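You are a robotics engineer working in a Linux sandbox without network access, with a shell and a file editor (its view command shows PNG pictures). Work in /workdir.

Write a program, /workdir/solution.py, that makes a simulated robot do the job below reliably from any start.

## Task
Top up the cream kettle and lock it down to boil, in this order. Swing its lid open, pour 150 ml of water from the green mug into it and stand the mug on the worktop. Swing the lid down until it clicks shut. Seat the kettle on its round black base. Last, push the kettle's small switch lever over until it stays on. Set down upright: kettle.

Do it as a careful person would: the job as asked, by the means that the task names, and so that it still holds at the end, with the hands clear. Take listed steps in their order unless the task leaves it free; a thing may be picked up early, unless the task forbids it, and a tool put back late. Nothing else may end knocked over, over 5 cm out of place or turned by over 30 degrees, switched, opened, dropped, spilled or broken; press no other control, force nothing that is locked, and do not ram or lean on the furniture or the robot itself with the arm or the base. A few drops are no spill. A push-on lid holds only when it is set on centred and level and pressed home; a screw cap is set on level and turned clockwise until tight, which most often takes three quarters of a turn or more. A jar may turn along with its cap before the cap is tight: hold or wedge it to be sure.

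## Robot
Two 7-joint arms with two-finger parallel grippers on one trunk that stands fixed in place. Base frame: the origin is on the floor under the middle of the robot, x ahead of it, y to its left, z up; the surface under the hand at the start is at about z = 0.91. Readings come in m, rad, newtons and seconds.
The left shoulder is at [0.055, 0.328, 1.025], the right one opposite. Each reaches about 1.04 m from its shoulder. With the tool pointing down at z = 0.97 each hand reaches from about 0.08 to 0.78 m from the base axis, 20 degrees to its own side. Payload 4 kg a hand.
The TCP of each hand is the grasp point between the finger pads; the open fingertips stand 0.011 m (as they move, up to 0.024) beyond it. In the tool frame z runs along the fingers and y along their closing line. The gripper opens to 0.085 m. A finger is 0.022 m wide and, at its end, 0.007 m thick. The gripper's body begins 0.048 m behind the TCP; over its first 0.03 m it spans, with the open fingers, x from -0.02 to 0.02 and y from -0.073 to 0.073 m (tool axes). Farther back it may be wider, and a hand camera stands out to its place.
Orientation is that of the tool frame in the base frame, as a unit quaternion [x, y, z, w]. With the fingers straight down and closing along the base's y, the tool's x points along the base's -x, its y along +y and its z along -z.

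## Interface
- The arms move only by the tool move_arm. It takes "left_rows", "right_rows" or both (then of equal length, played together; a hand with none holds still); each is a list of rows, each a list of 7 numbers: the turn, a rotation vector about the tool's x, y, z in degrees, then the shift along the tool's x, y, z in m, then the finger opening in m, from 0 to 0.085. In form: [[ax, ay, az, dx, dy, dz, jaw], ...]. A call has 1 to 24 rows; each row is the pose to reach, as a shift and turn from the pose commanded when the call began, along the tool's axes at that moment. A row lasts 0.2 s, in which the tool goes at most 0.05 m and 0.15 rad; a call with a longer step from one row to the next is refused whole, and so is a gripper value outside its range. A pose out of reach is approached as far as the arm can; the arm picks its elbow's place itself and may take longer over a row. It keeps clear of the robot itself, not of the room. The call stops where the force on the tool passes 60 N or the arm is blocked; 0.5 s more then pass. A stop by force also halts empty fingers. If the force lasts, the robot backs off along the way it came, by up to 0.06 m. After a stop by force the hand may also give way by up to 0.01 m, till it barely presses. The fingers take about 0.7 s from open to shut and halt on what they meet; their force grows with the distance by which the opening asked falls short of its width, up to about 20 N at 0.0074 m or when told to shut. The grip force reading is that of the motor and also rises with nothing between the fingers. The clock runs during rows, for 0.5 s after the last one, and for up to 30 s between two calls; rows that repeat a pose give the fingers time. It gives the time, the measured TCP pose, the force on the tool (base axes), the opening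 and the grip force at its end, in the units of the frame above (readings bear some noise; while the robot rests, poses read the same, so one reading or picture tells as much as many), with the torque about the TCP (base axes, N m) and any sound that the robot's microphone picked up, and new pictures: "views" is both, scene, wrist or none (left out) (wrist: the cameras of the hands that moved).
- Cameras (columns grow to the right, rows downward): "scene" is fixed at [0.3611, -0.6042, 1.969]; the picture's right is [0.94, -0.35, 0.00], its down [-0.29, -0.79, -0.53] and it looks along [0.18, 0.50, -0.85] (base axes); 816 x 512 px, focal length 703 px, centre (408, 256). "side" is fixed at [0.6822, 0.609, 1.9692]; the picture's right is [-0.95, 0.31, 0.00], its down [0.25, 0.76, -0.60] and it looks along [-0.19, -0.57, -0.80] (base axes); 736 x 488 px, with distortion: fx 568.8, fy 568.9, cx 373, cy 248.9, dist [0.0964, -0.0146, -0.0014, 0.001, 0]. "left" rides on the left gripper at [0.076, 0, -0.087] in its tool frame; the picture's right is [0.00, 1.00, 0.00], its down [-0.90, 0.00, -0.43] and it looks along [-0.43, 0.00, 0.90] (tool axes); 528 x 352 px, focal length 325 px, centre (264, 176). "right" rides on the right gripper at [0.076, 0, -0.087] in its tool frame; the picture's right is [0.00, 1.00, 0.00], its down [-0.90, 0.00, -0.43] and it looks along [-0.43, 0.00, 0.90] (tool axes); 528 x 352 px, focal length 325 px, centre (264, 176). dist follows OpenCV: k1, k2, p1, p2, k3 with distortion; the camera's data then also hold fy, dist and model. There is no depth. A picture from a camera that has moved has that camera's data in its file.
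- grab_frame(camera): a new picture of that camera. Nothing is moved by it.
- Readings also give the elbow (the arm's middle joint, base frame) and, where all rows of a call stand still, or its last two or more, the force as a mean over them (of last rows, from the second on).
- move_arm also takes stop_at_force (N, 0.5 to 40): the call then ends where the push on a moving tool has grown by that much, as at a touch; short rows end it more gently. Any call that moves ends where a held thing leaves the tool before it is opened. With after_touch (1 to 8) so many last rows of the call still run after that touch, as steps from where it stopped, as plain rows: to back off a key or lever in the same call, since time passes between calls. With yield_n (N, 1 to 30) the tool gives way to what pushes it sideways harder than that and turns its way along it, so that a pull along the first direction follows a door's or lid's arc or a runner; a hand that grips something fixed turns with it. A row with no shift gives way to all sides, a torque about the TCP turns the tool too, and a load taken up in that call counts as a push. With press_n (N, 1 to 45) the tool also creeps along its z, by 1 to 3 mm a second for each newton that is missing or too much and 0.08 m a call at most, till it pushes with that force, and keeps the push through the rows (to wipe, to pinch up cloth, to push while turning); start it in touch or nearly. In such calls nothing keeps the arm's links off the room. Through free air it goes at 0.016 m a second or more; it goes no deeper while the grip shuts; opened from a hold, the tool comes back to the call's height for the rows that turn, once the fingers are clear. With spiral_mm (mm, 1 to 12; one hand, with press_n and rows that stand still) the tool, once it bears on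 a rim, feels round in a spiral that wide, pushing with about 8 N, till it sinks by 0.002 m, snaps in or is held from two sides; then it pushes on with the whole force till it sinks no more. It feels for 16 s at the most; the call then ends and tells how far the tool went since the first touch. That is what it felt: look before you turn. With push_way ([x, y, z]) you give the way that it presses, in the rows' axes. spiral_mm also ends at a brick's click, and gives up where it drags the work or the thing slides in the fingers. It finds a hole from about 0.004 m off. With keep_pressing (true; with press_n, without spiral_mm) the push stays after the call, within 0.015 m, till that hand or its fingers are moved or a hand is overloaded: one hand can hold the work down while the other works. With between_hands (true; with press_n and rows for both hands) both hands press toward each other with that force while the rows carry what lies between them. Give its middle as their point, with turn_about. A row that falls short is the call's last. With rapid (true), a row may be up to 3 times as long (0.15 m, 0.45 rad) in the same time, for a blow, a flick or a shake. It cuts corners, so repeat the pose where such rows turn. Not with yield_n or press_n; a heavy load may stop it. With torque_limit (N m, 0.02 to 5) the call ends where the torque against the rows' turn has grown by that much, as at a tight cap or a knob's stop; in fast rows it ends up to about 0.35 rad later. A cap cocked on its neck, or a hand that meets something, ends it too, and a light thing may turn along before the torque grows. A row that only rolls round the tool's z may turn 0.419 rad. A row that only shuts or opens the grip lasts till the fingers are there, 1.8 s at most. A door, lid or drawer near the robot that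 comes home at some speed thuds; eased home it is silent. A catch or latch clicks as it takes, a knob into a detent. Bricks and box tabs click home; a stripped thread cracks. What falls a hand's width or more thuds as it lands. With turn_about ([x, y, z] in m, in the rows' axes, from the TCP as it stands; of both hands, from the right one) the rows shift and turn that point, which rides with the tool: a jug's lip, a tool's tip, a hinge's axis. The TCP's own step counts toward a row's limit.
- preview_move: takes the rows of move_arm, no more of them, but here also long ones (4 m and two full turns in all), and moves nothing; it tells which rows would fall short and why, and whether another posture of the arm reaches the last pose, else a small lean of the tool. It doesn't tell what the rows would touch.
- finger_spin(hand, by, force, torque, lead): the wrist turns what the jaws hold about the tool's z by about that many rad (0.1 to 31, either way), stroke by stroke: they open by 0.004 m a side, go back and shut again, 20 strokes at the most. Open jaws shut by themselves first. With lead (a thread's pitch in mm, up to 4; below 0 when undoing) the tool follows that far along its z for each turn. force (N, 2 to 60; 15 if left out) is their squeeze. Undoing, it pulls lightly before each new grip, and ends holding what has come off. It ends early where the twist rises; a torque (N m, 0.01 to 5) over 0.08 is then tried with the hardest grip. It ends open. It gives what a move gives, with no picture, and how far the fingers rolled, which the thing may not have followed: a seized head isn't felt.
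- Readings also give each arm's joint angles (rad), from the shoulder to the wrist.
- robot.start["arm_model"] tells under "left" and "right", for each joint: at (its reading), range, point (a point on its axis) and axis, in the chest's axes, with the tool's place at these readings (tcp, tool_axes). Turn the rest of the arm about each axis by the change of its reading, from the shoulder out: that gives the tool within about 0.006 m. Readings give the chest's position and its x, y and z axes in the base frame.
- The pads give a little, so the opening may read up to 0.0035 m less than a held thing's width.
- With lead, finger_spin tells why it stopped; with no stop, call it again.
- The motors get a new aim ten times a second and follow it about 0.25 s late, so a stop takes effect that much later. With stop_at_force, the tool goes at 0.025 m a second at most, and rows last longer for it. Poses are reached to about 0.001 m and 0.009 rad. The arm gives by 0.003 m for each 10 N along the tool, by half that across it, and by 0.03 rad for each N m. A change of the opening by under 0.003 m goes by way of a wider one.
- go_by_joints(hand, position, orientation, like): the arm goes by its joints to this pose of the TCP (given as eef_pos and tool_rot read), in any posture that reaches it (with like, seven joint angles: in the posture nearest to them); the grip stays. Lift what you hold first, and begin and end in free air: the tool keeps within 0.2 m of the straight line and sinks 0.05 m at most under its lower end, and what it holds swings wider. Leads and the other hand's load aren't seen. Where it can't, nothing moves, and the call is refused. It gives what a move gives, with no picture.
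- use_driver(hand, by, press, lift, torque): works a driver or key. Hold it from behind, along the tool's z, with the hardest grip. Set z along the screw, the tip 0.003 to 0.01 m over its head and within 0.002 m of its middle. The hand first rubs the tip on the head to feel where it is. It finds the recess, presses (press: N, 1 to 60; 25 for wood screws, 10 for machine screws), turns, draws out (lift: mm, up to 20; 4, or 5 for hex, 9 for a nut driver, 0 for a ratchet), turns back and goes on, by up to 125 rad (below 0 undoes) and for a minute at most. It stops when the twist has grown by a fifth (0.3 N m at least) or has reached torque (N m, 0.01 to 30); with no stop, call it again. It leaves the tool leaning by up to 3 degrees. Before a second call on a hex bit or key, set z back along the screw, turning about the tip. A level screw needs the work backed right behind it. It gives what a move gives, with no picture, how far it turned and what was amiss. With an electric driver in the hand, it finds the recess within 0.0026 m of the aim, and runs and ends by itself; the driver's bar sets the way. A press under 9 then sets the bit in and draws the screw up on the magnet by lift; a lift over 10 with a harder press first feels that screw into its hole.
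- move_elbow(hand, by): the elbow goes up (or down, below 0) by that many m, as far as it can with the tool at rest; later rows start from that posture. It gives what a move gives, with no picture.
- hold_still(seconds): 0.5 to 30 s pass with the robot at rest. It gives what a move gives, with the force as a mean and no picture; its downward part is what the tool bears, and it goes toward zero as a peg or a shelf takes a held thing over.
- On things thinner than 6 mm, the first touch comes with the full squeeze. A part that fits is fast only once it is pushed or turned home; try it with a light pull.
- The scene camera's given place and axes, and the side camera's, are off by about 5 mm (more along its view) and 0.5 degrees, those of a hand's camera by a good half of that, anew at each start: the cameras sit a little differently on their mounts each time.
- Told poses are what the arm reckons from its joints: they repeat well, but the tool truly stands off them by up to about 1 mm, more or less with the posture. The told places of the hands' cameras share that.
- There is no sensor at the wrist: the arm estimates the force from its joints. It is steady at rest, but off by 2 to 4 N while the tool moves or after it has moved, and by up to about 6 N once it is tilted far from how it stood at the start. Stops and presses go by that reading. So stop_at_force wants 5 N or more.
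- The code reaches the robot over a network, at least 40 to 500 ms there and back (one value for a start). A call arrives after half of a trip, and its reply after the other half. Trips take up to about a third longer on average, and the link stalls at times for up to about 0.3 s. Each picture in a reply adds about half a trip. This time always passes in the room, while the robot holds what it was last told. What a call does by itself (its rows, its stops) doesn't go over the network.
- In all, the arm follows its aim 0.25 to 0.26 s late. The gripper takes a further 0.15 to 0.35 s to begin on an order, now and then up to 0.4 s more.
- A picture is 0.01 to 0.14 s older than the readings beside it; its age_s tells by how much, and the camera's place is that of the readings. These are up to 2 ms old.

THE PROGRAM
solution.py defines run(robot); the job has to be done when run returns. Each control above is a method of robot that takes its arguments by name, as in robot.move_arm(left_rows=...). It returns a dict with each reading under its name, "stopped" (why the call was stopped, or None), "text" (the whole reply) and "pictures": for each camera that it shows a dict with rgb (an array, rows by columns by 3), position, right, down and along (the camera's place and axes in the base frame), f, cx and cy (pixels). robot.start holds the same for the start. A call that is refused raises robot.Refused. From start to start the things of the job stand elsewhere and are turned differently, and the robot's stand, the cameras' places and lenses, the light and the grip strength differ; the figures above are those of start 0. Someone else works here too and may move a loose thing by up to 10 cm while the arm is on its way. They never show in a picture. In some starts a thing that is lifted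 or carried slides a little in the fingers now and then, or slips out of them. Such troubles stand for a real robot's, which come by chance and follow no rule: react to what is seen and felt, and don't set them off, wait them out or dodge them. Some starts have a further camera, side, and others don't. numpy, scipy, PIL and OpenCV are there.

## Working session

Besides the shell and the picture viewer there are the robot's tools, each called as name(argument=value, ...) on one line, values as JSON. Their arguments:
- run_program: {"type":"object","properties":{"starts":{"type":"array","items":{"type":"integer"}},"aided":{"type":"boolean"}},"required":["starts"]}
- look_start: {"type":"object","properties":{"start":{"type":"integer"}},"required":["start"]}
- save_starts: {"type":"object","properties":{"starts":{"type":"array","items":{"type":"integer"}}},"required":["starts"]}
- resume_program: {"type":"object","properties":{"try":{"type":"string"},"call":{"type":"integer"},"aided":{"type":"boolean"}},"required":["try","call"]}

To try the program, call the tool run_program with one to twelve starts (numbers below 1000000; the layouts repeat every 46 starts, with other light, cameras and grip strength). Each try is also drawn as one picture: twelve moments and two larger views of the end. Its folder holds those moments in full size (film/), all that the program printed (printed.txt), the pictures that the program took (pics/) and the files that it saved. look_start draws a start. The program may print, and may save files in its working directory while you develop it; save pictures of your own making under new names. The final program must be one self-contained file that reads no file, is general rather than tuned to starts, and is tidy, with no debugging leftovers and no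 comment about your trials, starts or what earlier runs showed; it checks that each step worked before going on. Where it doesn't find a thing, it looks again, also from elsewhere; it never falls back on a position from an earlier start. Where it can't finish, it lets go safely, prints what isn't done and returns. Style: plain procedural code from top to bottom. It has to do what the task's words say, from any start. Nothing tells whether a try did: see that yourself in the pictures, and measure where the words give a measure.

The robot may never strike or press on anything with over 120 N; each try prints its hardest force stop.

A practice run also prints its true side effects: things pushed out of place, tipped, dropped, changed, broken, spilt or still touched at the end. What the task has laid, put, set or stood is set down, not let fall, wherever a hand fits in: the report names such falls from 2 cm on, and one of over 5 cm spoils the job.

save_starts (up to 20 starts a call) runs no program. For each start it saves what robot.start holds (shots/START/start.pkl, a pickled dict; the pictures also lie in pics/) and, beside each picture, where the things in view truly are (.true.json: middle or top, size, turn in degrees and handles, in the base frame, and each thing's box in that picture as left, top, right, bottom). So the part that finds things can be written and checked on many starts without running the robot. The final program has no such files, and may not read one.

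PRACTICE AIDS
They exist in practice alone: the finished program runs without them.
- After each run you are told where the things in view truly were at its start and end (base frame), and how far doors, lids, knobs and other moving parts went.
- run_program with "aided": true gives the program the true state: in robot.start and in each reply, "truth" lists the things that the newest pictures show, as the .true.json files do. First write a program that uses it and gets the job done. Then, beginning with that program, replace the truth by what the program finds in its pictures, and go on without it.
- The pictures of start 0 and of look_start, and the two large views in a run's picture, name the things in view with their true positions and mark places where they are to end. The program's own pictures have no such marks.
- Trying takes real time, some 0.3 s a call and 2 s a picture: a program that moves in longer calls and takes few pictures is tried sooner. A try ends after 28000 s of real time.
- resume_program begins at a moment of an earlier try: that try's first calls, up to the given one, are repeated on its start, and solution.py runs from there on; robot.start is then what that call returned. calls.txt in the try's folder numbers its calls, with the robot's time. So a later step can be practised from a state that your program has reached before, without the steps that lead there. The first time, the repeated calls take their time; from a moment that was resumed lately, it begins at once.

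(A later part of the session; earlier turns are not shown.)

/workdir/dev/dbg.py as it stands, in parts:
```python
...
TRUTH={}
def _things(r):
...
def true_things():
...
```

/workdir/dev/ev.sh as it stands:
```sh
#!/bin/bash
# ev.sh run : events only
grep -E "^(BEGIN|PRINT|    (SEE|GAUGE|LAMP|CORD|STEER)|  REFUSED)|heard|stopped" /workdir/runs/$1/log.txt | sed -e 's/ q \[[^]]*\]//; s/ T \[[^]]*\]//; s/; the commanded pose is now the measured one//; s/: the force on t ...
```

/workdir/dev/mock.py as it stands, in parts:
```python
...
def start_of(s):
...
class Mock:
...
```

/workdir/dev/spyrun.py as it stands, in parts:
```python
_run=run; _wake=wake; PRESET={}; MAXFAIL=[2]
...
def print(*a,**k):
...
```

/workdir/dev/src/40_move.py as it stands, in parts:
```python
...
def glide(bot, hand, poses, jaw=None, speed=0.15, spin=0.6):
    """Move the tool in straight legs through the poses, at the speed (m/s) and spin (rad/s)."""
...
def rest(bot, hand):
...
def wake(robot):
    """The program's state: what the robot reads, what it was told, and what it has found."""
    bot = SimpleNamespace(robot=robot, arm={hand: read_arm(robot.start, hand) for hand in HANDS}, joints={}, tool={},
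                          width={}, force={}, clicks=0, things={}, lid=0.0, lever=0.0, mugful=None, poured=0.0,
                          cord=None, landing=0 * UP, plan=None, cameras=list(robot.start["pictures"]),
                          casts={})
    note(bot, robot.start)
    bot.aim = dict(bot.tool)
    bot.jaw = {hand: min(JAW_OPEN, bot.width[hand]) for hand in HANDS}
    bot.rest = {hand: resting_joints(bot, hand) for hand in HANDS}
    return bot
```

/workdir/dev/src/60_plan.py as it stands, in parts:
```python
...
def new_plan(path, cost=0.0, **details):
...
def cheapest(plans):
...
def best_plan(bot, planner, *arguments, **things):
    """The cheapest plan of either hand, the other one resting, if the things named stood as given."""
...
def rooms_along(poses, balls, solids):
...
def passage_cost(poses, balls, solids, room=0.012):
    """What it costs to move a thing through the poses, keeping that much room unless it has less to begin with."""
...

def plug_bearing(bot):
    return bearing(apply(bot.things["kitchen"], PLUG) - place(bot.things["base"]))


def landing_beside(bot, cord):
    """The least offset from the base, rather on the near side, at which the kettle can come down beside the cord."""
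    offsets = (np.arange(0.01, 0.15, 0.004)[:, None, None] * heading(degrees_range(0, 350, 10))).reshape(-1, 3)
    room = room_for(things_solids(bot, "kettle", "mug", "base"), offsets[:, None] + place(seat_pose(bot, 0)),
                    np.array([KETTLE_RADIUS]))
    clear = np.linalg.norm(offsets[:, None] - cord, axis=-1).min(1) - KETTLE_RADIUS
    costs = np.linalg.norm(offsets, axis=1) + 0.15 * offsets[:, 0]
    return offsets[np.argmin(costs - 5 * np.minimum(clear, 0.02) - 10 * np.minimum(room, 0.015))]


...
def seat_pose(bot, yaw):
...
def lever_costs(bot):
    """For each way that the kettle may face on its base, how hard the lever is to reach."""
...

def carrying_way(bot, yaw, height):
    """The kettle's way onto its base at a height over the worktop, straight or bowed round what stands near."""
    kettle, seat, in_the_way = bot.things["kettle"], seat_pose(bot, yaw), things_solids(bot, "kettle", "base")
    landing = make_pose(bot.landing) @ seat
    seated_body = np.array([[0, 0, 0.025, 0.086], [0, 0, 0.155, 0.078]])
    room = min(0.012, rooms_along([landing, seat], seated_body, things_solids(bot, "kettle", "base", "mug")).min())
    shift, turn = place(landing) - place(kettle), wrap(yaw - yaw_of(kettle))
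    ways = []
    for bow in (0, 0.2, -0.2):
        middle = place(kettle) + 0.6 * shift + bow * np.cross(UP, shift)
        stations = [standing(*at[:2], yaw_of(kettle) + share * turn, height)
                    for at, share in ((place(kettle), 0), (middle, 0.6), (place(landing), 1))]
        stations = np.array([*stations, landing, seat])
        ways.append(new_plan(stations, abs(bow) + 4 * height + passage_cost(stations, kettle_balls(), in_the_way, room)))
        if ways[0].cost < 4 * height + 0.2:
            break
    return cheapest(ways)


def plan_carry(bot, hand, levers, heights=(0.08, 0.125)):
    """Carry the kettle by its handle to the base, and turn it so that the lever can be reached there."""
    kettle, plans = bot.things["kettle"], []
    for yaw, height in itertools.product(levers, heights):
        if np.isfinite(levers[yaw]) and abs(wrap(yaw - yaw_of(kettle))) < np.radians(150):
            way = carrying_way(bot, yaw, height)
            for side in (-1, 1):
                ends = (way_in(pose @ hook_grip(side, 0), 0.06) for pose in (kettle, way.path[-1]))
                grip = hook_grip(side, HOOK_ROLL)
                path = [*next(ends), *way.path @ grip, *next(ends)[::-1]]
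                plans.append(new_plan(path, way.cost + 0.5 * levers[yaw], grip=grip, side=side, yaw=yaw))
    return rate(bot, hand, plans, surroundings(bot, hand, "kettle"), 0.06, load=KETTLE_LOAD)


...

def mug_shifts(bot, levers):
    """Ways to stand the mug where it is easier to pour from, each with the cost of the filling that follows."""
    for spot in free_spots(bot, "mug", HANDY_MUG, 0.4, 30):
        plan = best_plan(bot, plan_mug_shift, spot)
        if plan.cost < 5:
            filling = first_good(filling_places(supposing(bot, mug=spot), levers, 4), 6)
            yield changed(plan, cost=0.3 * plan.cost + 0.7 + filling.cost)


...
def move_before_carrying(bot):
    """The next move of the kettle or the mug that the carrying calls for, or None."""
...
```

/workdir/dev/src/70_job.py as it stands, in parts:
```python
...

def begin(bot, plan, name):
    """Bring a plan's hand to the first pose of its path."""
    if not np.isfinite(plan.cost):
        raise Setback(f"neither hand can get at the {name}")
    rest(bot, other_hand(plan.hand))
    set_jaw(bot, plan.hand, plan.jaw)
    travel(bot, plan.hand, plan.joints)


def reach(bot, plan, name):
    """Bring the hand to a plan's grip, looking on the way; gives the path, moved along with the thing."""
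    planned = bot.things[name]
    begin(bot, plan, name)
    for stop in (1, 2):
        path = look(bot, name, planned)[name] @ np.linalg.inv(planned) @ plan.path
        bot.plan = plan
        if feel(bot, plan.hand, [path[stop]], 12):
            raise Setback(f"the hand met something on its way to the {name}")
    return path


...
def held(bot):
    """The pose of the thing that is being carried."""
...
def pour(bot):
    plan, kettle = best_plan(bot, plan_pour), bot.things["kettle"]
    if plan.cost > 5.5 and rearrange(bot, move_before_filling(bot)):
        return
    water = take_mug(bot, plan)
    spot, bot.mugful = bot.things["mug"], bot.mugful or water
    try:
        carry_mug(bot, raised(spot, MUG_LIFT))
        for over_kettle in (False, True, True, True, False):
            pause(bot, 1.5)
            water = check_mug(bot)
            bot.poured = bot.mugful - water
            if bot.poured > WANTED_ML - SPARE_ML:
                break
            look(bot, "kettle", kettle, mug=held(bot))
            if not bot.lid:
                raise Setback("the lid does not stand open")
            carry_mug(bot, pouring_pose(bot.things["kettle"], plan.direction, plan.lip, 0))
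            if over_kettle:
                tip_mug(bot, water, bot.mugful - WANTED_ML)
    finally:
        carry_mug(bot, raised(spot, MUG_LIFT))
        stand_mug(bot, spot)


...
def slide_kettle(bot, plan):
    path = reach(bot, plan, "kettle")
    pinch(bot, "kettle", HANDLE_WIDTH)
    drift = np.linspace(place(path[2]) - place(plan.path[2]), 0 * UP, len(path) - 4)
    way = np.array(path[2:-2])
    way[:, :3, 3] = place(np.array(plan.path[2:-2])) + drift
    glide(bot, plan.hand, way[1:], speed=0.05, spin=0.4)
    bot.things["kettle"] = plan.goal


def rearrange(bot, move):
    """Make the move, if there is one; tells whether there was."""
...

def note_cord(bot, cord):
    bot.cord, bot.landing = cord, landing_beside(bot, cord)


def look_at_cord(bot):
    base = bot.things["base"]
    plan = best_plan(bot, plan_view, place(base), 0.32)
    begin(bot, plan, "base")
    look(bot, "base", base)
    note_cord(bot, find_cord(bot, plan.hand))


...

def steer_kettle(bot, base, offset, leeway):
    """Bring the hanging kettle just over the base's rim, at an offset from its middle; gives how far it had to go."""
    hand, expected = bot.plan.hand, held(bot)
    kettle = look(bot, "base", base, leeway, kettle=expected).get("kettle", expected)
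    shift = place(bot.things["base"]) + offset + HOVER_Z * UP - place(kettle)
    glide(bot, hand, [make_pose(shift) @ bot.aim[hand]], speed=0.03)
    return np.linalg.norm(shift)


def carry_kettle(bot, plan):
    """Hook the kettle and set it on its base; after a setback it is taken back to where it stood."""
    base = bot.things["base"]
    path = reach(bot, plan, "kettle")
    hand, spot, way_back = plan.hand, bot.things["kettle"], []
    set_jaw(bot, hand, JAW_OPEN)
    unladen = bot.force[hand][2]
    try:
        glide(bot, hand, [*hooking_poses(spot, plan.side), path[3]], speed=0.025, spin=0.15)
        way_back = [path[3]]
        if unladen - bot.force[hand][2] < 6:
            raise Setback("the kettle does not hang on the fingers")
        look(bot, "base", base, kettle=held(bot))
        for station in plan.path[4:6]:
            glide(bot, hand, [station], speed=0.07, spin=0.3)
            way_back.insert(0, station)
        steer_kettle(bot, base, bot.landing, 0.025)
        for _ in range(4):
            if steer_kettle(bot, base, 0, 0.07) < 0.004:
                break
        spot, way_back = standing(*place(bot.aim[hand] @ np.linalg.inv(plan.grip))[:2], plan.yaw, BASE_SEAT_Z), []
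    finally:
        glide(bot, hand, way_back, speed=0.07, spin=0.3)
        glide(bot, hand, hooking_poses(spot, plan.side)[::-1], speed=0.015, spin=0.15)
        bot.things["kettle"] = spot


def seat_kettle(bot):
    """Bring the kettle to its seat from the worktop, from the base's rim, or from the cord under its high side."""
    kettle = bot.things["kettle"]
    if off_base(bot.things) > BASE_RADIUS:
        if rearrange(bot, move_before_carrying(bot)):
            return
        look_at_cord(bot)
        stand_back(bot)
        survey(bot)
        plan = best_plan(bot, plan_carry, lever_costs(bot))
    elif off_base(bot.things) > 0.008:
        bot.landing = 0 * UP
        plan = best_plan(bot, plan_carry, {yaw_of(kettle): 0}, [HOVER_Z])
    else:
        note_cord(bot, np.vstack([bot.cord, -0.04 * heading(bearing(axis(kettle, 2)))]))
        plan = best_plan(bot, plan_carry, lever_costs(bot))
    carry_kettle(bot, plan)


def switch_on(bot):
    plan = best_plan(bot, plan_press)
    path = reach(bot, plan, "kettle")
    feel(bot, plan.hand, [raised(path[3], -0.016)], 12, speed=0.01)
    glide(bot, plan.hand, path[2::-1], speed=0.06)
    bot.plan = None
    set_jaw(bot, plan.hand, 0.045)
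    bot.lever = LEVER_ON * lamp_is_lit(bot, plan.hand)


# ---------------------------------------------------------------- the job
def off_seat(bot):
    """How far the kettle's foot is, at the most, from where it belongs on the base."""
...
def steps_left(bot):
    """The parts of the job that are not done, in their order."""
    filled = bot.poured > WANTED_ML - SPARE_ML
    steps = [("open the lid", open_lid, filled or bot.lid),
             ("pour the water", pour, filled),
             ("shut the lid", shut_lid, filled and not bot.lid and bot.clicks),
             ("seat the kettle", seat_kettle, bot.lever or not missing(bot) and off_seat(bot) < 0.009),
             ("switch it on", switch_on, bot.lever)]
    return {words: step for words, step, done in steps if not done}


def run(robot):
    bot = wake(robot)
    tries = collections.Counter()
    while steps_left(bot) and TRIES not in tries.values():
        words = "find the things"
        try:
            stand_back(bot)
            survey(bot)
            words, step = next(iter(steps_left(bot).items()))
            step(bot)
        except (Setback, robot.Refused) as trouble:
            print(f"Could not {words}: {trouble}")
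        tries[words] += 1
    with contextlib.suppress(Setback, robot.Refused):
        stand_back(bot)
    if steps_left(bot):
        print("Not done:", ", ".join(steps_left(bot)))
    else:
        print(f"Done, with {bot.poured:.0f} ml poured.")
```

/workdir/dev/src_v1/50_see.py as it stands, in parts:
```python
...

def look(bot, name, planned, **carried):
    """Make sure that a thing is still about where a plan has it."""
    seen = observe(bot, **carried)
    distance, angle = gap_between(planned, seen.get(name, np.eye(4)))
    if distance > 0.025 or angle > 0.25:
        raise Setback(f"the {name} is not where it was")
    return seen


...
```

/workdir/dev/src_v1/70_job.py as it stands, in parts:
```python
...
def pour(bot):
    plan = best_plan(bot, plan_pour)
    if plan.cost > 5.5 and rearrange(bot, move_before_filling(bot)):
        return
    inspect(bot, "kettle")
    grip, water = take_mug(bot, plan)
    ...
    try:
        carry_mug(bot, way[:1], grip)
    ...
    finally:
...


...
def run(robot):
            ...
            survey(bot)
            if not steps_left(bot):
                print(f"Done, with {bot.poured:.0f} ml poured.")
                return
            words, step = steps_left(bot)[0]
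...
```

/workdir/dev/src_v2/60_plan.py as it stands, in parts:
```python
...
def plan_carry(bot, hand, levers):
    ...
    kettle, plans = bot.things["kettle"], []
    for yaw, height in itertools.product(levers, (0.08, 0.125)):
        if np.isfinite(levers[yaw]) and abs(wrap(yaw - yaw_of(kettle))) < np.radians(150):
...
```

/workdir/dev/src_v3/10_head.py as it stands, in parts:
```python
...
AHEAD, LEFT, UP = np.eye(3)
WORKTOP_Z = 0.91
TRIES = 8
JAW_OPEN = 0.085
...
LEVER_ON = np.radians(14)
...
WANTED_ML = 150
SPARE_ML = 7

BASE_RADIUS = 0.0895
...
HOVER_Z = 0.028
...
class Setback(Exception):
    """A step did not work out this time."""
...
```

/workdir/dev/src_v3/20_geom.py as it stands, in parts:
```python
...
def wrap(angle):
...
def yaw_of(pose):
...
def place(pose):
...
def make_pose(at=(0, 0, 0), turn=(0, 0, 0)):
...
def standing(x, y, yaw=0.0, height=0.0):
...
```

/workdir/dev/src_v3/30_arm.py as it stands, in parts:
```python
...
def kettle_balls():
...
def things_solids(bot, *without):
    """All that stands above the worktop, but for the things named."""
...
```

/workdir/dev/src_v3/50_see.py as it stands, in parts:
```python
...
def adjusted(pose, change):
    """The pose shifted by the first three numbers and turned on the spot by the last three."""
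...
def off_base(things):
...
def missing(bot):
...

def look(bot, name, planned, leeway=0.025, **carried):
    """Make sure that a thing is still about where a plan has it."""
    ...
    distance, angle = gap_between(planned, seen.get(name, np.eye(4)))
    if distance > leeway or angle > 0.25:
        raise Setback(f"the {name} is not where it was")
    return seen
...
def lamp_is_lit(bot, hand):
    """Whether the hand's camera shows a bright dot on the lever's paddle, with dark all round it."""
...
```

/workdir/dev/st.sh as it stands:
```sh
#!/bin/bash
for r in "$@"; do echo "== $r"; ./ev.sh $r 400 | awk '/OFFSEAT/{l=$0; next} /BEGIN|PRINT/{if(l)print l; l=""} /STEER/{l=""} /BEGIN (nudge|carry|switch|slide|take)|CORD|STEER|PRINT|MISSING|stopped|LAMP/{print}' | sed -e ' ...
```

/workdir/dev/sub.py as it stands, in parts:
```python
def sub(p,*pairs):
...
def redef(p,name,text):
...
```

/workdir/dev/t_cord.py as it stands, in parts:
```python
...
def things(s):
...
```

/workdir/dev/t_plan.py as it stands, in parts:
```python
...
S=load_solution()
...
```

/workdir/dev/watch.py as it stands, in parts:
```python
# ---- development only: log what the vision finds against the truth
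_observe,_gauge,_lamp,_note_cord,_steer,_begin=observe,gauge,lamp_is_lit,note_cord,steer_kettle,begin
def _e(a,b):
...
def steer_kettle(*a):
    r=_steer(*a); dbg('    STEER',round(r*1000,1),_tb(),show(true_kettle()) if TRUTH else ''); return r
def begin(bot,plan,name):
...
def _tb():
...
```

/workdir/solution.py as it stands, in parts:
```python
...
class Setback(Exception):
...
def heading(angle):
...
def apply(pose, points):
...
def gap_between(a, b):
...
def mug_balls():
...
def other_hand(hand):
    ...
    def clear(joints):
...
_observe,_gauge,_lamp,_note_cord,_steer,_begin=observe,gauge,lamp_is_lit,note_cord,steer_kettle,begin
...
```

resume_program(try="027_start13", call=79, aided=true)

```text
start 13: the program ran to its end; ended at 221 s after 55 calls; force stops 0; side effects: none; picture: runs/037_start13/film.png
truly, at the start (base frame, m): kettle lid middle [0.623, -0.276, 1.109], turned to -0.0 degrees (shut 0.0, open 82.0); mug middle [0.447, 0.22, 0.957], turned 132.0 degrees; kettle middle [0.613, -0.302, 1.008], turned -111.0 degrees; left kitchen unit worktop top [0.588, -0.097, 0.91], turned -90.0 degrees; kettle base top [0.642, 0.0, 0.927], turned -64.0 degrees; kettle switch middle [0.514, -0.29, 0.932], turned to -0.0 degrees (shut 0.0, open 14.0); microwave power dial middle [0.41, 0.427, 1.044], turned to 180.0 degrees (shut 0.0, open 180.0); microwave timer dial middle [0.41, 0.427, 0.947], turned to 0.0 degrees (shut 0.0, open 300.0); microwave door middle [0.438, 0.656, 0.991], turned to 0.0 degrees (shut 0.0, open 100.0)
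truly, at the end (base frame, m): kettle lid middle [0.638, -0.023, 1.128], turned to -0.0 degrees (shut 0.0, open 82.0); mug middle [0.447, 0.22, 0.957], turned 132.0 degrees; kettle middle [0.631, -0.045, 1.026], turned -101.0 degrees; left kitchen unit worktop top [0.588, -0.097, 0.91], turned -90.0 degrees; kettle switch middle [0.53, -0.047, 0.952], turned to 0.0 degrees (shut 0.0, open 14.0); kettle base cord middle [0.733, -0.061, 0.963]; kettle base middle [0.642, -0.027, 0.921], turned 138.0 degrees; pepper mill middle [0.798, -0.11, 1.0], turned 90.0 degrees; kettle base plug middle [0.888, -0.02, 1.08], turned -90.0 degrees; microwave power dial middle [0.41, 0.427, 1.044], turned to 180.0 degrees (shut 0.0, open 180.0); microwave timer dial middle [0.41, 0.427, 0.947], turned to 0.0 degrees (shut 0.0, open 300.0); microwave door middle [0.438, 0.656, 0.991], turned to 0.0 degrees (shut 0.0, open 100.0)
truly, parts that move: kettle lid turns from 0 (shut) to 82 (open) degrees: -0 at the start, -0 to -0 on the way, -0 at the end; kettle switch turns from 0 (shut) to 14 (open) degrees: -0 at the start, -0 to -0 on the way, 0 at the end; microwave power dial turns from 0 (shut) to 180 (open) degrees: 180 at the start, 180 to 180 on the way, 180 at the end; microwave timer dial turns from 0 (shut) to 300 (open) degrees: 0 at the start, 0 to 0 on the way, 0 at the end; microwave door turns from 0 (shut) to 100 (open) degrees: 0 at the start, 0 to 0 on the way, 0 at the end
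K [0.6424 0.0908 0.9922] ypr [-102.5    0.1   -1.8] seen [0.6464 0.089  0.9918] B [ 0.6455 -0.0016  0.91  ]  B[0.642, 0.0, 0.927] -64.0
END [0.6436 0.0348 0.9314] ypr [-101.1    4.2   -0.5] moved 0.0349 base seen [ 0.6444 -0.0008  0.91  ] off 0.0353 0.0364
cost 0.906066380343539
pinched at 30
K [0.6374 0.0228 0.9303] ypr [-100.2    3.3   -1.4] B [ 0.6463 -0.0078  0.91  ] [-5.7  0.   3.2]
K [0.6346 0.0113 0.9301] ypr [-100.6    2.8   -1.8] B [ 0.6456 -0.0125  0.91  ] [-5.2  1.2  3.5]
K [0.6333 0.0014 0.9304] ypr [-100.6    2.8   -1.9] B [ 0.6459 -0.0208  0.91  ] [-4.8  1.5  3.4]
K [ 0.6345 -0.0094  0.9297] ypr [-100.9    2.7   -1.5] B [ 0.6418 -0.0288  0.91  ] [-4.9  1.2  5.3]
END [ 0.635  -0.0095  0.9297] ypr [-101.     2.7   -1.5] moved 0.0118 base seen [ 0.6419 -0.029   0.91  ] off 0.0185 0.0192
```

```bash
cd /workdir/dev; cp -r src src_v4; python3 - <<'E'
from sub import *
for f in('note_cord','look_at_cord'): redef('70_job.py',f,'')
for f in('plug_bearing','landing_beside'): redef('60_plan.py',f,'')
redef('50_see.py','find_cord','')
sub('40_move.py','''                          cord=None, landing=0 * UP, plan=None, cameras=list(robot.start["pictures"]),
                          casts={})''','''                          presses=0, plan=None, cameras=list(robot.start["pictures"]), casts={})''')
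redef('60_plan.py','carrying_way','''
def carrying_way(bot, yaw, height):
    """The kettle's way onto its base at a height over the worktop, straight or bowed round what stands near."""
    kettle, seat, in_the_way = bot.things["kettle"], seat_pose(bot, yaw), things_solids(bot, "kettle", "base")
    seated_body = np.array([[0, 0, 0.025, 0.086], [0, 0, 0.155, 0.078]])
    room = min(0.012, rooms_along([seat], seated_body, things_solids(bot, "kettle", "base", "mug"))[0])
    shift, turn = place(seat) - place(kettle), wrap(yaw - yaw_of(kettle))
    ways = []
    for bow in (0, 0.2, -0.2):
        middle = place(kettle) + 0.6 * shift + bow * np.cross(UP, shift)
        stations = [standing(*at[:2], yaw_of(kettle) + share * turn, height)
                    for at, share in ((place(kettle), 0), (middle, 0.6), (place(seat), 1))]
        stations = np.array([*stations, seat])
        ways.append(new_plan(stations, abs(bow) + 4 * height + passage_cost(stations, kettle_balls(), in_the_way, room)))
        if ways[0].cost < 4 * height + 0.2:
            break
    return cheapest(ways)
''')
sub('60_plan.py','levers, heights=(0.08, 0.125)):','levers):','itertools.product(levers, heights)','itertools.product(levers, (0.08, 0.125))')
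redef('70_job.py','steer_kettle','''
def steer_kettle(bot, base, height):
    """Bring the hanging kettle over the middle of the base, at a height over the worktop."""
    hand, expected = bot.plan.hand, held(bot)
    kettle = look(bot, "base", base, kettle=expected).get("kettle", expected)
    shift = place(bot.things["base"]) + height * UP - place(kettle)
    glide(bot, hand, [make_pose(shift * [1, 1, 0]) @ bot.aim[hand], make_pose(shift) @ bot.aim[hand]], speed=0.03)
''')
sub('70_job.py','''        steer_kettle(bot, base, bot.landing, 0.025)
        for _ in range(4):
            if steer_kettle(bot, base, 0, 0.07) < 0.004:
                break
''','''        steer_kettle(bot, base, HOVER_Z)
''')
redef('70_job.py','seat_kettle','''
def seat_kettle(bot):
    if off_base(bot.things) < BASE_RADIUS or not rearrange(bot, move_before_carrying(bot)):
        carry_kettle(bot, best_plan(bot, plan_carry, lever_costs(bot)))
        bot.presses = 0
''')
sub('70_job.py','''    bot.lever = LEVER_ON * lamp_is_lit(bot, plan.hand)
''','''    bot.lever = LEVER_ON * lamp_is_lit(bot, plan.hand)
    bot.presses += 1
''','''bot.lever or not missing(bot) and off_seat(bot) < 0.009)''','''bot.lever or not missing(bot) and off_seat(bot) < 0.014 and bot.presses < 2)''')
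sub('50_see.py','planned, leeway=0.025, **carried','planned, **carried','distance > leeway or','distance > 0.025 or')
s=open('watch.py').read()
s=s.replace("_observe,_gauge,_lamp,_note_cord,_steer,_begin=observe,gauge,lamp_is_lit,note_cord,steer_kettle,begin","_observe,_gauge,_lamp,_steer,_begin=observe,gauge,lamp_is_lit,steer_kettle,begin")
import re
s=re.sub(r"def note_cord.*\n.*\n","",s); s=s.replace("round(r*1000,1),_tb()","_tb()")
open('watch.py','w').write(s)
E
cat > /tmp/noside.py <<'E'
PRESET.update(cameras=['scene','right','left'])
E
./build.sh dev/dbg.py dev/spyrun.py dev/watch.py /tmp/seat.py /tmp/noside.py
```

```text
(no output)
```

run_program(starts=[7,10,23,27], aided=true)

```text
start 7: the program ran to its end; ended at 225 s after 105 calls; force stops 0; side effects: none; picture: runs/038_start7/film.png
truly, at the start (base frame, m): kettle lid middle [0.485, -0.317, 1.109], turned to -0.0 degrees (shut 0.0, open 82.0); mug middle [0.397, 0.011, 0.957], turned -37.0 degrees; kettle middle [0.475, -0.344, 1.008], turned -110.0 degrees; left kitchen unit worktop top [0.588, -0.097, 0.91], turned -90.0 degrees; kettle base top [0.702, 0.124, 0.927], turned -77.0 degrees; kettle switch middle [0.376, -0.334, 0.932], turned to -0.0 degrees (shut 0.0, open 14.0); microwave power dial middle [0.41, 0.427, 1.044], turned to 180.0 degrees (shut 0.0, open 180.0); microwave timer dial middle [0.41, 0.427, 0.947], turned to 0.0 degrees (shut 0.0, open 300.0); microwave door middle [0.438, 0.656, 0.991], turned to 0.0 degrees (shut 0.0, open 100.0); kettle base middle [0.702, 0.124, 0.921], turned 103.0 degrees
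truly, at the end (base frame, m): kettle lid middle [0.705, 0.122, 1.125], turned to -0.0 degrees (shut 0.0, open 82.0); mug middle [0.396, 0.12, 0.957], turned -39.0 degrees; kettle middle [0.709, 0.095, 1.024], turned -81.0 degrees; left kitchen unit worktop top [0.588, -0.097, 0.91], turned -90.0 degrees; kettle base top [0.702, 0.124, 0.927], turned -77.0 degrees; kettle switch middle [0.618, 0.057, 0.939], turned to 14.0 degrees (shut 0.0, open 14.0); microwave power dial middle [0.41, 0.427, 1.044], turned to 180.0 degrees (shut 0.0, open 180.0); microwave timer dial middle [0.41, 0.427, 0.947], turned to 0.0 degrees (shut 0.0, open 300.0); microwave door middle [0.438, 0.656, 0.991], turned to 0.0 degrees (shut 0.0, open 100.0)
truly, parts that move: kettle lid turns from 0 (shut) to 82 (open) degrees: -0 at the start, -0 to -0 on the way, -0 at the end; kettle switch turns from 0 (shut) to 14 (open) degrees: -0 at the start, -0 to 14 on the way, 14 at the end; microwave power dial turns from 0 (shut) to 180 (open) degrees: 180 at the start, 180 to 180 on the way, 180 at the end; microwave timer dial turns from 0 (shut) to 300 (open) degrees: 0 at the start, 0 to 0 on the way, 0 at the end; microwave door turns from 0 (shut) to 100 (open) degrees: 0 at the start, 0 to 0 on the way, 0 at the end
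Done, with 150 ml poured.

start 10: the program ran to its end; ended at 151 s after 60 calls; force stops 0; side effects: none; picture: runs/038_start10/film.png
truly, at the start (base frame, m): kettle lid middle [0.61, -0.1, 1.109], turned to -0.0 degrees (shut 0.0, open 82.0); mug middle [0.438, 0.195, 0.957], turned 55.0 degrees; kettle middle [0.619, -0.073, 1.008], turned 74.0 degrees; left kitchen unit worktop top [0.638, 0.003, 0.91], turned -90.0 degrees; kettle base top [0.695, 0.26, 0.927], turned -43.0 degrees; kettle switch middle [0.718, -0.077, 0.932], turned to -0.0 degrees (shut 0.0, open 14.0); microwave power dial middle [0.46, 0.527, 1.044], turned to 180.0 degrees (shut 0.0, open 180.0); microwave timer dial middle [0.46, 0.527, 0.947], turned to 0.0 degrees (shut 0.0, open 300.0); kettle base middle [0.695, 0.26, 0.921], turned 137.0 degrees
truly, at the end (base frame, m): kettle lid middle [0.694, 0.262, 1.125], turned to -0.0 degrees (shut 0.0, open 82.0); mug middle [0.438, 0.195, 0.957], turned 55.0 degrees; kettle middle [0.667, 0.272, 1.024], turned 160.0 degrees; left kitchen unit worktop top [0.638, 0.003, 0.91], turned -90.0 degrees; kettle base top [0.695, 0.26, 0.927], turned -43.0 degrees; kettle switch middle [0.677, 0.37, 0.939], turned to 14.0 degrees (shut 0.0, open 14.0); microwave power dial middle [0.46, 0.527, 1.044], turned to 180.0 degrees (shut 0.0, open 180.0); microwave timer dial middle [0.46, 0.527, 0.947], turned to 0.0 degrees (shut 0.0, open 300.0)
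truly, parts that move: kettle lid turns from 0 (shut) to 82 (open) degrees: -0 at the start, -0 to -0 on the way, -0 at the end; kettle switch turns from 0 (shut) to 14 (open) degrees: -0 at the start, -0 to 14 on the way, 14 at the end; microwave power dial turns from 0 (shut) to 180 (open) degrees: 180 at the start, 180 to 180 on the way, 180 at the end; microwave timer dial turns from 0 (shut) to 300 (open) degrees: 0 at the start, 0 to 0 on the way, 0 at the end; microwave door turns from 0 (shut) to 100 (open) degrees: 0 at the start, 0 to 0 on the way, 0 at the end
Done, with 150 ml poured.

start 23: the program ran to its end; ended at 53 s after 15 calls; force stops 0; side effects: none; picture: runs/038_start23/film.png
truly, at the start (base frame, m): kettle lid middle [0.5, -0.219, 1.109], turned to -0.0 degrees (shut 0.0, open 82.0); mug middle [0.379, 0.084, 0.957], turned 165.0 degrees; kettle middle [0.51, -0.192, 1.008], turned 70.0 degrees; left kitchen unit worktop top [0.588, -0.097, 0.91], turned -90.0 degrees; kettle base top [0.717, 0.192, 0.927], turned -63.0 degrees; kettle switch middle [0.609, -0.203, 0.932], turned to -0.0 degrees (shut 0.0, open 14.0); microwave power dial middle [0.41, 0.427, 1.044], turned to 180.0 degrees (shut 0.0, open 180.0); microwave timer dial middle [0.41, 0.427, 0.947], turned to 0.0 degrees (shut 0.0, open 300.0); microwave door middle [0.438, 0.656, 0.991], turned to 0.0 degrees (shut 0.0, open 100.0); kettle base middle [0.717, 0.192, 0.921], turned 117.0 degrees
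truly, at the end (base frame, m): kettle lid middle [0.5, -0.219, 1.109], turned to -0.0 degrees (shut 0.0, open 82.0); mug middle [0.379, 0.084, 0.957], turned 165.0 degrees; kettle middle [0.51, -0.192, 1.008], turned 70.0 degrees; left kitchen unit worktop top [0.588, -0.097, 0.91], turned -90.0 degrees; kettle base top [0.717, 0.192, 0.927], turned -63.0 degrees; kettle switch middle [0.609, -0.203, 0.932], turned to -0.0 degrees (shut 0.0, open 14.0); microwave power dial middle [0.41, 0.427, 1.044], turned to 180.0 degrees (shut 0.0, open 180.0); microwave timer dial middle [0.41, 0.427, 0.947], turned to 0.0 degrees (shut 0.0, open 300.0); microwave door middle [0.438, 0.656, 0.991], turned to 0.0 degrees (shut 0.0, open 100.0)
truly, parts that move: kettle lid turns from 0 (shut) to 82 (open) degrees: -0 at the start, -0 to -0 on the way, -0 at the end; kettle switch turns from 0 (shut) to 14 (open) degrees: -0 at the start, -0 to -0 on the way, -0 at the end; microwave power dial turns from 0 (shut) to 180 (open) degrees: 180 at the start, 180 to 180 on the way, 180 at the end; microwave timer dial turns from 0 (shut) to 300 (open) degrees: 0 at the start, 0 to 0 on the way, 0 at the end; microwave door turns from 0 (shut) to 100 (open) degrees: 0 at the start, 0 to 0 on the way, 0 at the end
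Could not seat the kettle: neither hand can get at the kettle
Could not seat the kettle: neither hand can get at the kettle
Could not seat the kettle: neither hand can get at the kettle
dev abort

start 27: the program ran to its end; ended at 215 s after 108 calls; force stops 0; side effects: none; picture: runs/038_start27/film.png
truly, at the start (base frame, m): kettle lid middle [0.562, -0.296, 1.109], turned to -0.0 degrees (shut 0.0, open 82.0); mug middle [0.511, 0.006, 0.957], turned 40.0 degrees; kettle middle [0.575, -0.321, 1.008], turned -62.0 degrees; left kitchen unit worktop top [0.588, -0.047, 0.91], turned -90.0 degrees; kettle base top [0.729, 0.155, 0.927], turned -53.0 degrees; kettle switch middle [0.501, -0.388, 0.932], turned to -0.0 degrees (shut 0.0, open 14.0); microwave power dial middle [0.41, 0.477, 1.044], turned to 180.0 degrees (shut 0.0, open 180.0); microwave timer dial middle [0.41, 0.477, 0.947], turned to 0.0 degrees (shut 0.0, open 300.0); microwave door middle [0.438, 0.706, 0.991], turned to 0.0 degrees (shut 0.0, open 100.0)
truly, at the end (base frame, m): kettle lid middle [0.732, 0.152, 1.125], turned to -0.0 degrees (shut 0.0, open 82.0); mug middle [0.563, 0.175, 0.957], turned 39.0 degrees; kettle middle [0.735, 0.124, 1.024], turned -83.0 degrees; left kitchen unit worktop top [0.588, -0.047, 0.91], turned -90.0 degrees; kettle base top [0.729, 0.155, 0.927], turned -53.0 degrees; kettle switch middle [0.643, 0.09, 0.939], turned to 14.0 degrees (shut 0.0, open 14.0); microwave power dial middle [0.41, 0.477, 1.044], turned to 180.0 degrees (shut 0.0, open 180.0); microwave timer dial middle [0.41, 0.477, 0.947], turned to 0.0 degrees (shut 0.0, open 300.0); microwave door middle [0.438, 0.706, 0.991], turned to 0.0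 degrees (shut 0.0, open 100.0)
truly, parts that move: kettle lid turns from 0 (shut) to 82 (open) degrees: -0 at the start, -0 to -0 on the way, -0 at the end; kettle switch turns from 0 (shut) to 14 (open) degrees: -0 at the start, -0 to 14 on the way, 14 at the end; microwave power dial turns from 0 (shut) to 180 (open) degrees: 180 at the start, 180 to 180 on the way, 180 at the end; microwave timer dial turns from 0 (shut) to 300 (open) degrees: 0 at the start, 0 to 0 on the way, 0 at the end; microwave door turns from 0 (shut) to 100 (open) degrees: 0 at the start, 0 to 0 on the way, 0 at the end; tap spout turns from 0 (shut) to 60 (open) degrees: 0 at the start, 0 to 0 on the way, 0 at the end
Done, with 150 ml poured.
```

```bash
cd /workdir/dev; ./st.sh 038_start7 038_start10 038_start23 038_start27
```

```text
== 038_start7
BEGIN slide_kettle right 3.5
BEGIN take_mug left 2.9
 #48 109.2 (182) mo feel<stand_mug l [0.382, 0.1313, 0.9845] F [1.0, -0.9, -0.6] w 0.0788 21.7 stopped in row 6 (left hand) touch; the commanded pose now lies on the row's line, as far along
BEGIN carry_kettle left 2.6
 STEER B[0.702, 0.124, 0.927] -77.0 [0.7022 0.1264 0.94 ] ypr [-81.3 0. 0. ]
 ket -0,2,-1 t0.8 y0.4 | bas -0,1 | OFFSEAT 4.2 true 2.7 [0.7039 0.1256 0.926 ] ypr [-81.3 0. 0. ] B[0.702, 0.124, 0.927] -77.0
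BEGIN switch_on right 0.6
 LAMP True
 ket -2,0,1 t0.7 y0.4 | bas -1,-1 | OFFSEAT 3.3 true 2.7 [0.7039 0.1256 0.926 ] ypr [-81.3 0. 0. ] B[0.702, 0.124, 0.927] -77.0
PRINT Done, with 150 ml poured.
== 038_start10
BEGIN carry_kettle left 5.2
 STEER B[0.695, 0.26, 0.927] -43.0 [0.6961 0.2593 0.939 ] ypr [161.4 -0.4 0.5]
 ket -0,2,-1 t0.9 y-0.2 | bas 1,0 | OFFSEAT 4.5 true 2.5 [0.6969 0.2613 0.926 ] ypr [160.4 0. 0. ] B[0.695, 0.26, 0.927] -43.0
BEGIN switch_on left 2.4
 LAMP True
 ket 1,4,0 t1.2 y0.1 | bas 0,1 | OFFSEAT 5.3 true 2.5 [0.6969 0.2613 0.926 ] ypr [160.4 0. 0. ] B[0.695, 0.26, 0.927] -43.0
PRINT Done, with 150 ml poured.
== 038_start23
BEGIN carry_kettle - inf
PRINT Could not seat the kettle: neither hand can get at the kettle
BEGIN carry_kettle - inf
PRINT Could not seat the kettle: neither hand can get at the kettle
BEGIN carry_kettle - inf
PRINT Could not seat the kettle: neither hand can get at the kettle
== 038_start27
BEGIN slide_kettle right 4.5
BEGIN take_mug left 3.8
 #49 108.4 (182) mo feel<stand_mug l [0.5503, 0.164, 0.9843] F [1.5, 1.8, -1.4] w 0.0788 31.4 stopped in row 6 (left hand) touch; the commanded pose now lies on the row's line, as far along 
BEGIN carry_kettle left 3.1
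 STEER B[0.729, 0.155, 0.927] -53.0 [0.7266 0.1538 0.943 ] ypr [-81.4 0. 0. ]
 ket -3,4,0 t1.3 y1.1 | bas -1,1 | OFFSEAT 4.4 true 2.6 [0.7313 0.1556 0.926 ] ypr [-82.8 0. 0. ] B[0.729, 0.155, 0.927] -53.0
BEGIN switch_on right 0.7
 LAMP True
 ket -2,-0,1 t0.8 y1.0 | bas -1,-1 | OFFSEAT 2.1 true 2.6 [0.7313 0.1556 0.926 ] ypr [-82.8 0. 0. ] B[0.729, 0.155, 0.927] -53.0
PRINT Done, with 150 ml poured.
```

```bash
cd /workdir/dev; cat t_job.py mock.py
```

```text
# dry run of the whole job on the kinematic mock, with an ideal world
from t_plan import *
def dry(s):
    S.TRUTH.clear(); m=Mock(S,s); W=dict(water=200,lid=0,lever=0); acts=[]
    def observe(bot,**c):
        if not bot.things: bot.things=S.true_things()
        return {**bot.things,**c}
    def tip(bot,*a): S._tip(bot,*a); W['water']=50
    def swing(bot,a): S._swing(bot,a); bot.clicks=a<0
    def begin(bot,plan,name): acts.append(f"{sys._getframe(1).f_code.co_name.replace('reach',sys._getframe(2).f_code.co_name)[:5]}:{getattr(plan,'hand','-')[0]}{plan.cost:.1f}"); S._begin(bot,plan,name)
    def note(bot,r):
        S._note(bot,r)
        for h in S.HANDS: bot.force[h]=np.array([0,0,-300*r[h+'_eef_pos'][2]])
        return r
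    S.observe,S.check_hold,S.gauge,S.tip_mug,S.swing_lid,S.note,S.begin=observe,lambda *a:0,lambda b,h,g:(g,W['water']),tip,swing,note,begin
    S.lamp_is_lit=lambda *a:True; S.find_cord=lambda bot,h:0.075*S.heading(np.array([0.6]))
    S.MAXFAIL[0]=1; t=time.time(); print(s,end=' '); S.run(m); print('   sim',round(m.t),'cpu',round(time.time()-t),*acts,flush=True)
S._tip,S._swing,S._note,S._begin=S.tip_mug,S.swing_lid,S.note,S.begin
for s in map(int,sys.argv[1:]): dry(s)
import sys,pickle,json,os,importlib.util,numpy as np
from scipy.spatial.transform import Rotation
sys.path.insert(0,'/workdir/dev')
def load_solution(path=os.environ.get('SOL','/workdir/solution.py')):
    os.makedirs('/tmp/mock',exist_ok=True); os.chdir('/tmp/mock')
    sp=importlib.util.spec_from_file_location('sol',path); m=importlib.util.module_from_spec(sp); sp.loader.exec_module(m); return m
def start_of(s):
    d=pickle.load(open(f'/workdir/shots/{s}/start.pkl','rb')); d['truth']=[]
    for c in['left','right','side','scene']: d['truth']+=json.load(open(f'/workdir/shots/{s}/pics/000_{c}.true.json'))['things']
    return d
class Mock:
    class Refused(Exception): pass
    def __init__(s,S,start):
        s.S=S; s.start=start_of(start); s.arm={h:S.read_arm(s.start,h) for h in S.HANDS}
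        s.q={h:np.array(s.start[h+'_joint angles']) for h in S.HANDS}; s.w={h:0.085 for h in S.HANDS}; s.t=0
    def reply(s,text=''):
        r=dict(stopped=None,text=text,t=round(s.t,1),pictures={})
        for h in s.S.HANDS:
            T=s.S.forward(s.arm[h],s.q[h])[0][0]
            r.update({h+'_eef_pos':T[:3,3].round(4).tolist(),h+'_tool_rot':Rotation.from_matrix(T[:3,:3]).as_quat().tolist(),h+'_joint angles':s.q[h].tolist(),h+'_gripper_width':s.w[h],h+'_ft_force':[0,0,0],h+'_wrist_torque':[0,0,0],h+'_finger_force':0})
        return r
    def move_arm(s,**k):
        text=''
        for h in s.S.HANDS:
            if h+'_rows' in k:
                T0=s.S.forward(s.arm[h],s.q[h])[0][0]
                for row in k[h+'_rows']:
                    q,miss=s.S.follow(s.arm[h],s.q[h][None],T0@s.S.make_pose(row[3:6],np.radians(row[:3])),4); s.q[h]=q[0]; s.w[h]=row[6]; s.t+=0.2
                    if miss[0]>0.003 or (np.abs(q[0])>3.05).any(): text='out of reach'
        return s.reply(text)
    def go_by_joints(s,hand,like,**k): s.q[hand]=np.array(like); s.t+=3; return s.reply()
    def hold_still(s,**k): return s.reply()
    def grab_frame(s,camera): return dict(stopped=None,text='',pictures={camera:s.start['pictures'][camera]})
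if __name__=='__main__':
    S=load_solution()
    for st in sys.argv[1:]:
        try: S.TRUTH.clear(); S.run(Mock(S,int(st))); print(st,'ok',end='; ')
        except AssertionError as e: print(st,'no',e,end='; ')
def resumed(S,run,call):
    import re
    m=Mock(S,int(run.split('start')[1].split('_')[0])%46)
    for l in open(f'/workdir/runs/{run}/log.txt'):
        g=re.match(r' +#(\d+) .*? ([lr]) \[.* w ([\d.]+) .* q (\[[^]]*\])',l)
        if g and int(g[1])<=call: h={'l':'left','r':'right'}[g[2]]; m.q[h]=np.array(eval(g[4])); m.w[h]=float(g[3])
    m.start.update({k:v for k,v in m.reply().items() if k!='pictures'}); return m
def why(S,arm,q,path,solids,balls):
    """follow a path from q; report the worst clearance, miss and joint slack"""
    q=q[None].copy(); worst=(1,); miss=0; slack=(9,)
    for n,T in enumerate([path[0]]+S.in_steps(path,0.05,0.25)):
        q,m=S.follow(arm,q,T,3); miss=max(miss,m[0]); t,p,a=S.forward(arm,q)
        lc,lr=S.link_balls(p,a); C=np.vstack([S.apply(t[0],balls[:,:3]),lc[0]]); R=np.r_[balls[:,3],lr+0.015]
        for i,so in enumerate(solids):
            d=S.distance_to(so,C)-R; j=d.argmin(); worst=min(worst,(round(float(d[j]),3),'step',n,'solid',i,so[0],S.place(so[1]).round(2).tolist(),balls[j].round(3).tolist() if j<len(balls) else 'link%d'%(j-len(balls))))
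        sl=np.minimum(q[0]-arm.low,arm.high-q[0]); slack=min(slack,(round(float(sl.min()),2),'j%d'%(sl.argmin()+1),n))
    return worst,'miss',round(float(miss),3),slack
```

```bash
cd /workdir/dev; python3 - <<'E'
from sub import *
redef('50_see.py','look','''
def look(bot, name, **carried):
    """Make sure that the thing named is there, and that nothing has been moved since the step was planned."""
    seen = observe(bot, **carried)
    if name not in seen:
        raise Setback(f"the {name} is no longer in sight")
    for thing in seen.keys() & bot.planned.keys() - carried.keys():
        distance, angle = gap_between(bot.planned[thing], seen[thing])
        if distance > 0.025 or thing == name and angle > 0.25:
            raise Setback(f"the {thing} is not where it was")
    return seen
''')
sub('70_job.py','''    rest(bot, other_hand(plan.hand))
''','''    bot.planned = dict(bot.things)
    rest(bot, other_hand(plan.hand))
''','''    planned = bot.things[name]
    begin(bot, plan, name)''','''    begin(bot, plan, name)''','look(bot, name, planned)[name] @ np.linalg.inv(planned)','look(bot, name)[name] @ np.linalg.inv(bot.planned[name])',
'plan, kettle = best_plan(bot, plan_pour), bot.things["kettle"]','plan = best_plan(bot, plan_pour)','look(bot, "kettle", kettle, mug','look(bot, "kettle", mug',
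'def steer_kettle(bot, base, height):\n    """Bring the hanging kettle over the middle of the base, at a height over the worktop."""','def steer_kettle(bot):\n    """Bring the hanging kettle over the middle of the base, and down to just over its rim."""',
'look(bot, "base", base, kettle=expected)','look(bot, "base", kettle=expected)','+ height * UP - place(kettle)','+ HOVER_Z * UP - place(kettle)',
'''    base = bot.things["base"]
    path = reach''','''    path = reach''','look(bot, "base", base, kettle=held(bot))','look(bot, "base", kettle=held(bot))','steer_kettle(bot, base, HOVER_Z)','steer_kettle(bot)',
'''    while steps_left(bot) and TRIES not in tries.values():''','''    while TRIES not in tries.values():''',
'''            words, step = next(''','''            if not steps_left(bot):
                break
            words, step = next(''')
sub('40_move.py','plan=None, ','plan=None, planned={}, ')
sub('10_head.py','SPARE_ML = 7','SPARE_ML = 10','TRIES = 8','TRIES = 10')
E
cat > t_job.py <<'E'
# dry run of the whole job on the kinematic mock, with an ideal world; seeds >=100 mix layouts and move a thing on the way
from t_plan import *
def layout(s):
    S.TRUTH.clear(); S._things(start_of(s)); return S.true_things()
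L=[layout(s) for s in range(36)]
RAD=dict(kettle=S.kettle_balls(),mug=S.mug_balls(),base=np.array([[0,0,0,0.09]]))
def free(T,n,gap):
    b=S.SimpleNamespace(things=T,lid=0); d,a,_=S.apply(np.linalg.inv(T['kitchen']),S.place(T[n])); r=0.05 if n=='mug' else 0.09
    return d>r and -0.782+r<a<-r and S.rooms_along([T[n]],RAD[n],S.things_solids(b,n))[0]>gap
def mixed(rng):
    while True:
        T=dict(L[rng.integers(36)])
        for n in RAD:
            o=L[rng.integers(36)]; p=S.place(o[n])-S.place(o['kitchen'])+S.place(T['kitchen'])+rng.normal(0,0.015,3); T[n]=S.standing(*p[:2],rng.uniform(-3.14,3.14)*(n!='base'))
        if all(free(T,n,0.02) for n in RAD) and all(S.place(T[n])[0]<max(S.place(o[n])[0] for o in L)+0.01 for n in RAD): return T
def sh(T): return ' '.join(f"{n[:3]}({S.place(p)[0]:.3f},{S.place(p)[1]:.3f},{np.degrees(S.yaw_of(p)):.0f})" for n,p in T.items() if n!='mill')
def dry(s):
    rng=np.random.default_rng(s); T=L[s] if s<100 else mixed(rng) if s%2 else L[s//2%36]
    m=Mock(S,s%36); W=dict(water=200,when=rng.choice([1,1,1,2,2,3,4,5,6]) if s>=100 else 99); acts=[]; B=[]
    def observe(bot,**c):
        if not bot.things: bot.things=dict(T); B.append(bot)
        return {**bot.things,**c}
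    def tip(bot,*a): S._tip(bot,*a); W['water']=50
    def swing(bot,a): S._swing(bot,a); bot.clicks=a<0
    def begin(bot,plan,name):
        who=sys._getframe(1).f_code.co_name.replace('reach',sys._getframe(2).f_code.co_name)[:5]
        acts.append(f"{who}:{getattr(plan,'hand','-')[0]}{plan.cost:.1f}"); S._begin(bot,plan,name)
        if len(acts)==W['when'] and who!='switc':
            n=name if rng.random()<0.7 else rng.choice(list(RAD))
            for _ in range(50):
                p=S.adjusted(bot.things[n],[*rng.uniform(0.05,0.1)*S.heading(rng.uniform(0,6.28)),0,0,rng.uniform(-0.5,0.5)])
                if free({**bot.things,n:p},n,0.01): bot.things={**bot.things,n:p}; acts.append('*'+n); break
    def note(bot,r):
        S._note(bot,r)
        for h in S.HANDS: bot.force[h]=np.array([0,0,-300*r[h+'_eef_pos'][2]])
        return r
    S.observe,S.check_hold,S.gauge,S.tip_mug,S.swing_lid,S.note,S.begin=observe,lambda *a:0,lambda b,h,g:(g,W['water']),tip,swing,note,begin
    S.lamp_is_lit=lambda *a:True; S.steer_kettle=getattr(S,'_steer',S.steer_kettle); said=[]
    def say(*a):
        t=' '.join(a)
        if 'not where' not in t: said.append(t)
        if len(said)>1 and t.startswith('Could'): raise KeyboardInterrupt
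    S.print=say; t=time.time()
    try: S._run(m)
    except KeyboardInterrupt: pass
    ok=said==['Done, with 150 ml poured.']
    print(s,'ok' if ok else 'FAIL','cpu',round(time.time()-t),*acts,*([] if ok else [said,'FROM',sh(T),'NOW',sh(B[0].things)]),flush=True)
    return B[0]
S._tip,S._swing,S._note,S._begin=S.tip_mug,S.swing_lid,S.note,S.begin
if __name__=='__main__':
    for s in map(int,sys.argv[1:]): dry(s)
E
./build.sh dev/dbg.py dev/spyrun.py; cp ../solution.py /tmp/sol_mock.py; head -5 t_plan.py; export SOL=/tmp/sol_mock.py OMP_NUM_THREADS=1 OPENBLAS_NUM_THREADS=1; (python3 t_job.py $(seq 100 2 170) > /tmp/ja.txt 2>&1 &  python3 t_job.py $(seq 101 2 171) > /tmp/jb.txt 2>&1; wait); grep -c ' ok ' /tmp/ja.txt /tmp/jb.txt; grep -hv ' ok ' /tmp/ja.txt /tmp/jb.txt
```

```text
import sys,time; sys.path.insert(0,'/workdir/dev')
from mock import *
S=load_solution()
def bot_of(s):
    S.TRUTH.clear(); bot=S.wake(S.Spy(Mock(S,s))); bot.things=S.true_things(); bot.joints=dict(bot.rest); return bot
Still running in the background as job /tmp/bash_jobs.1000/e6a1cd4371be (pid 9050).
```

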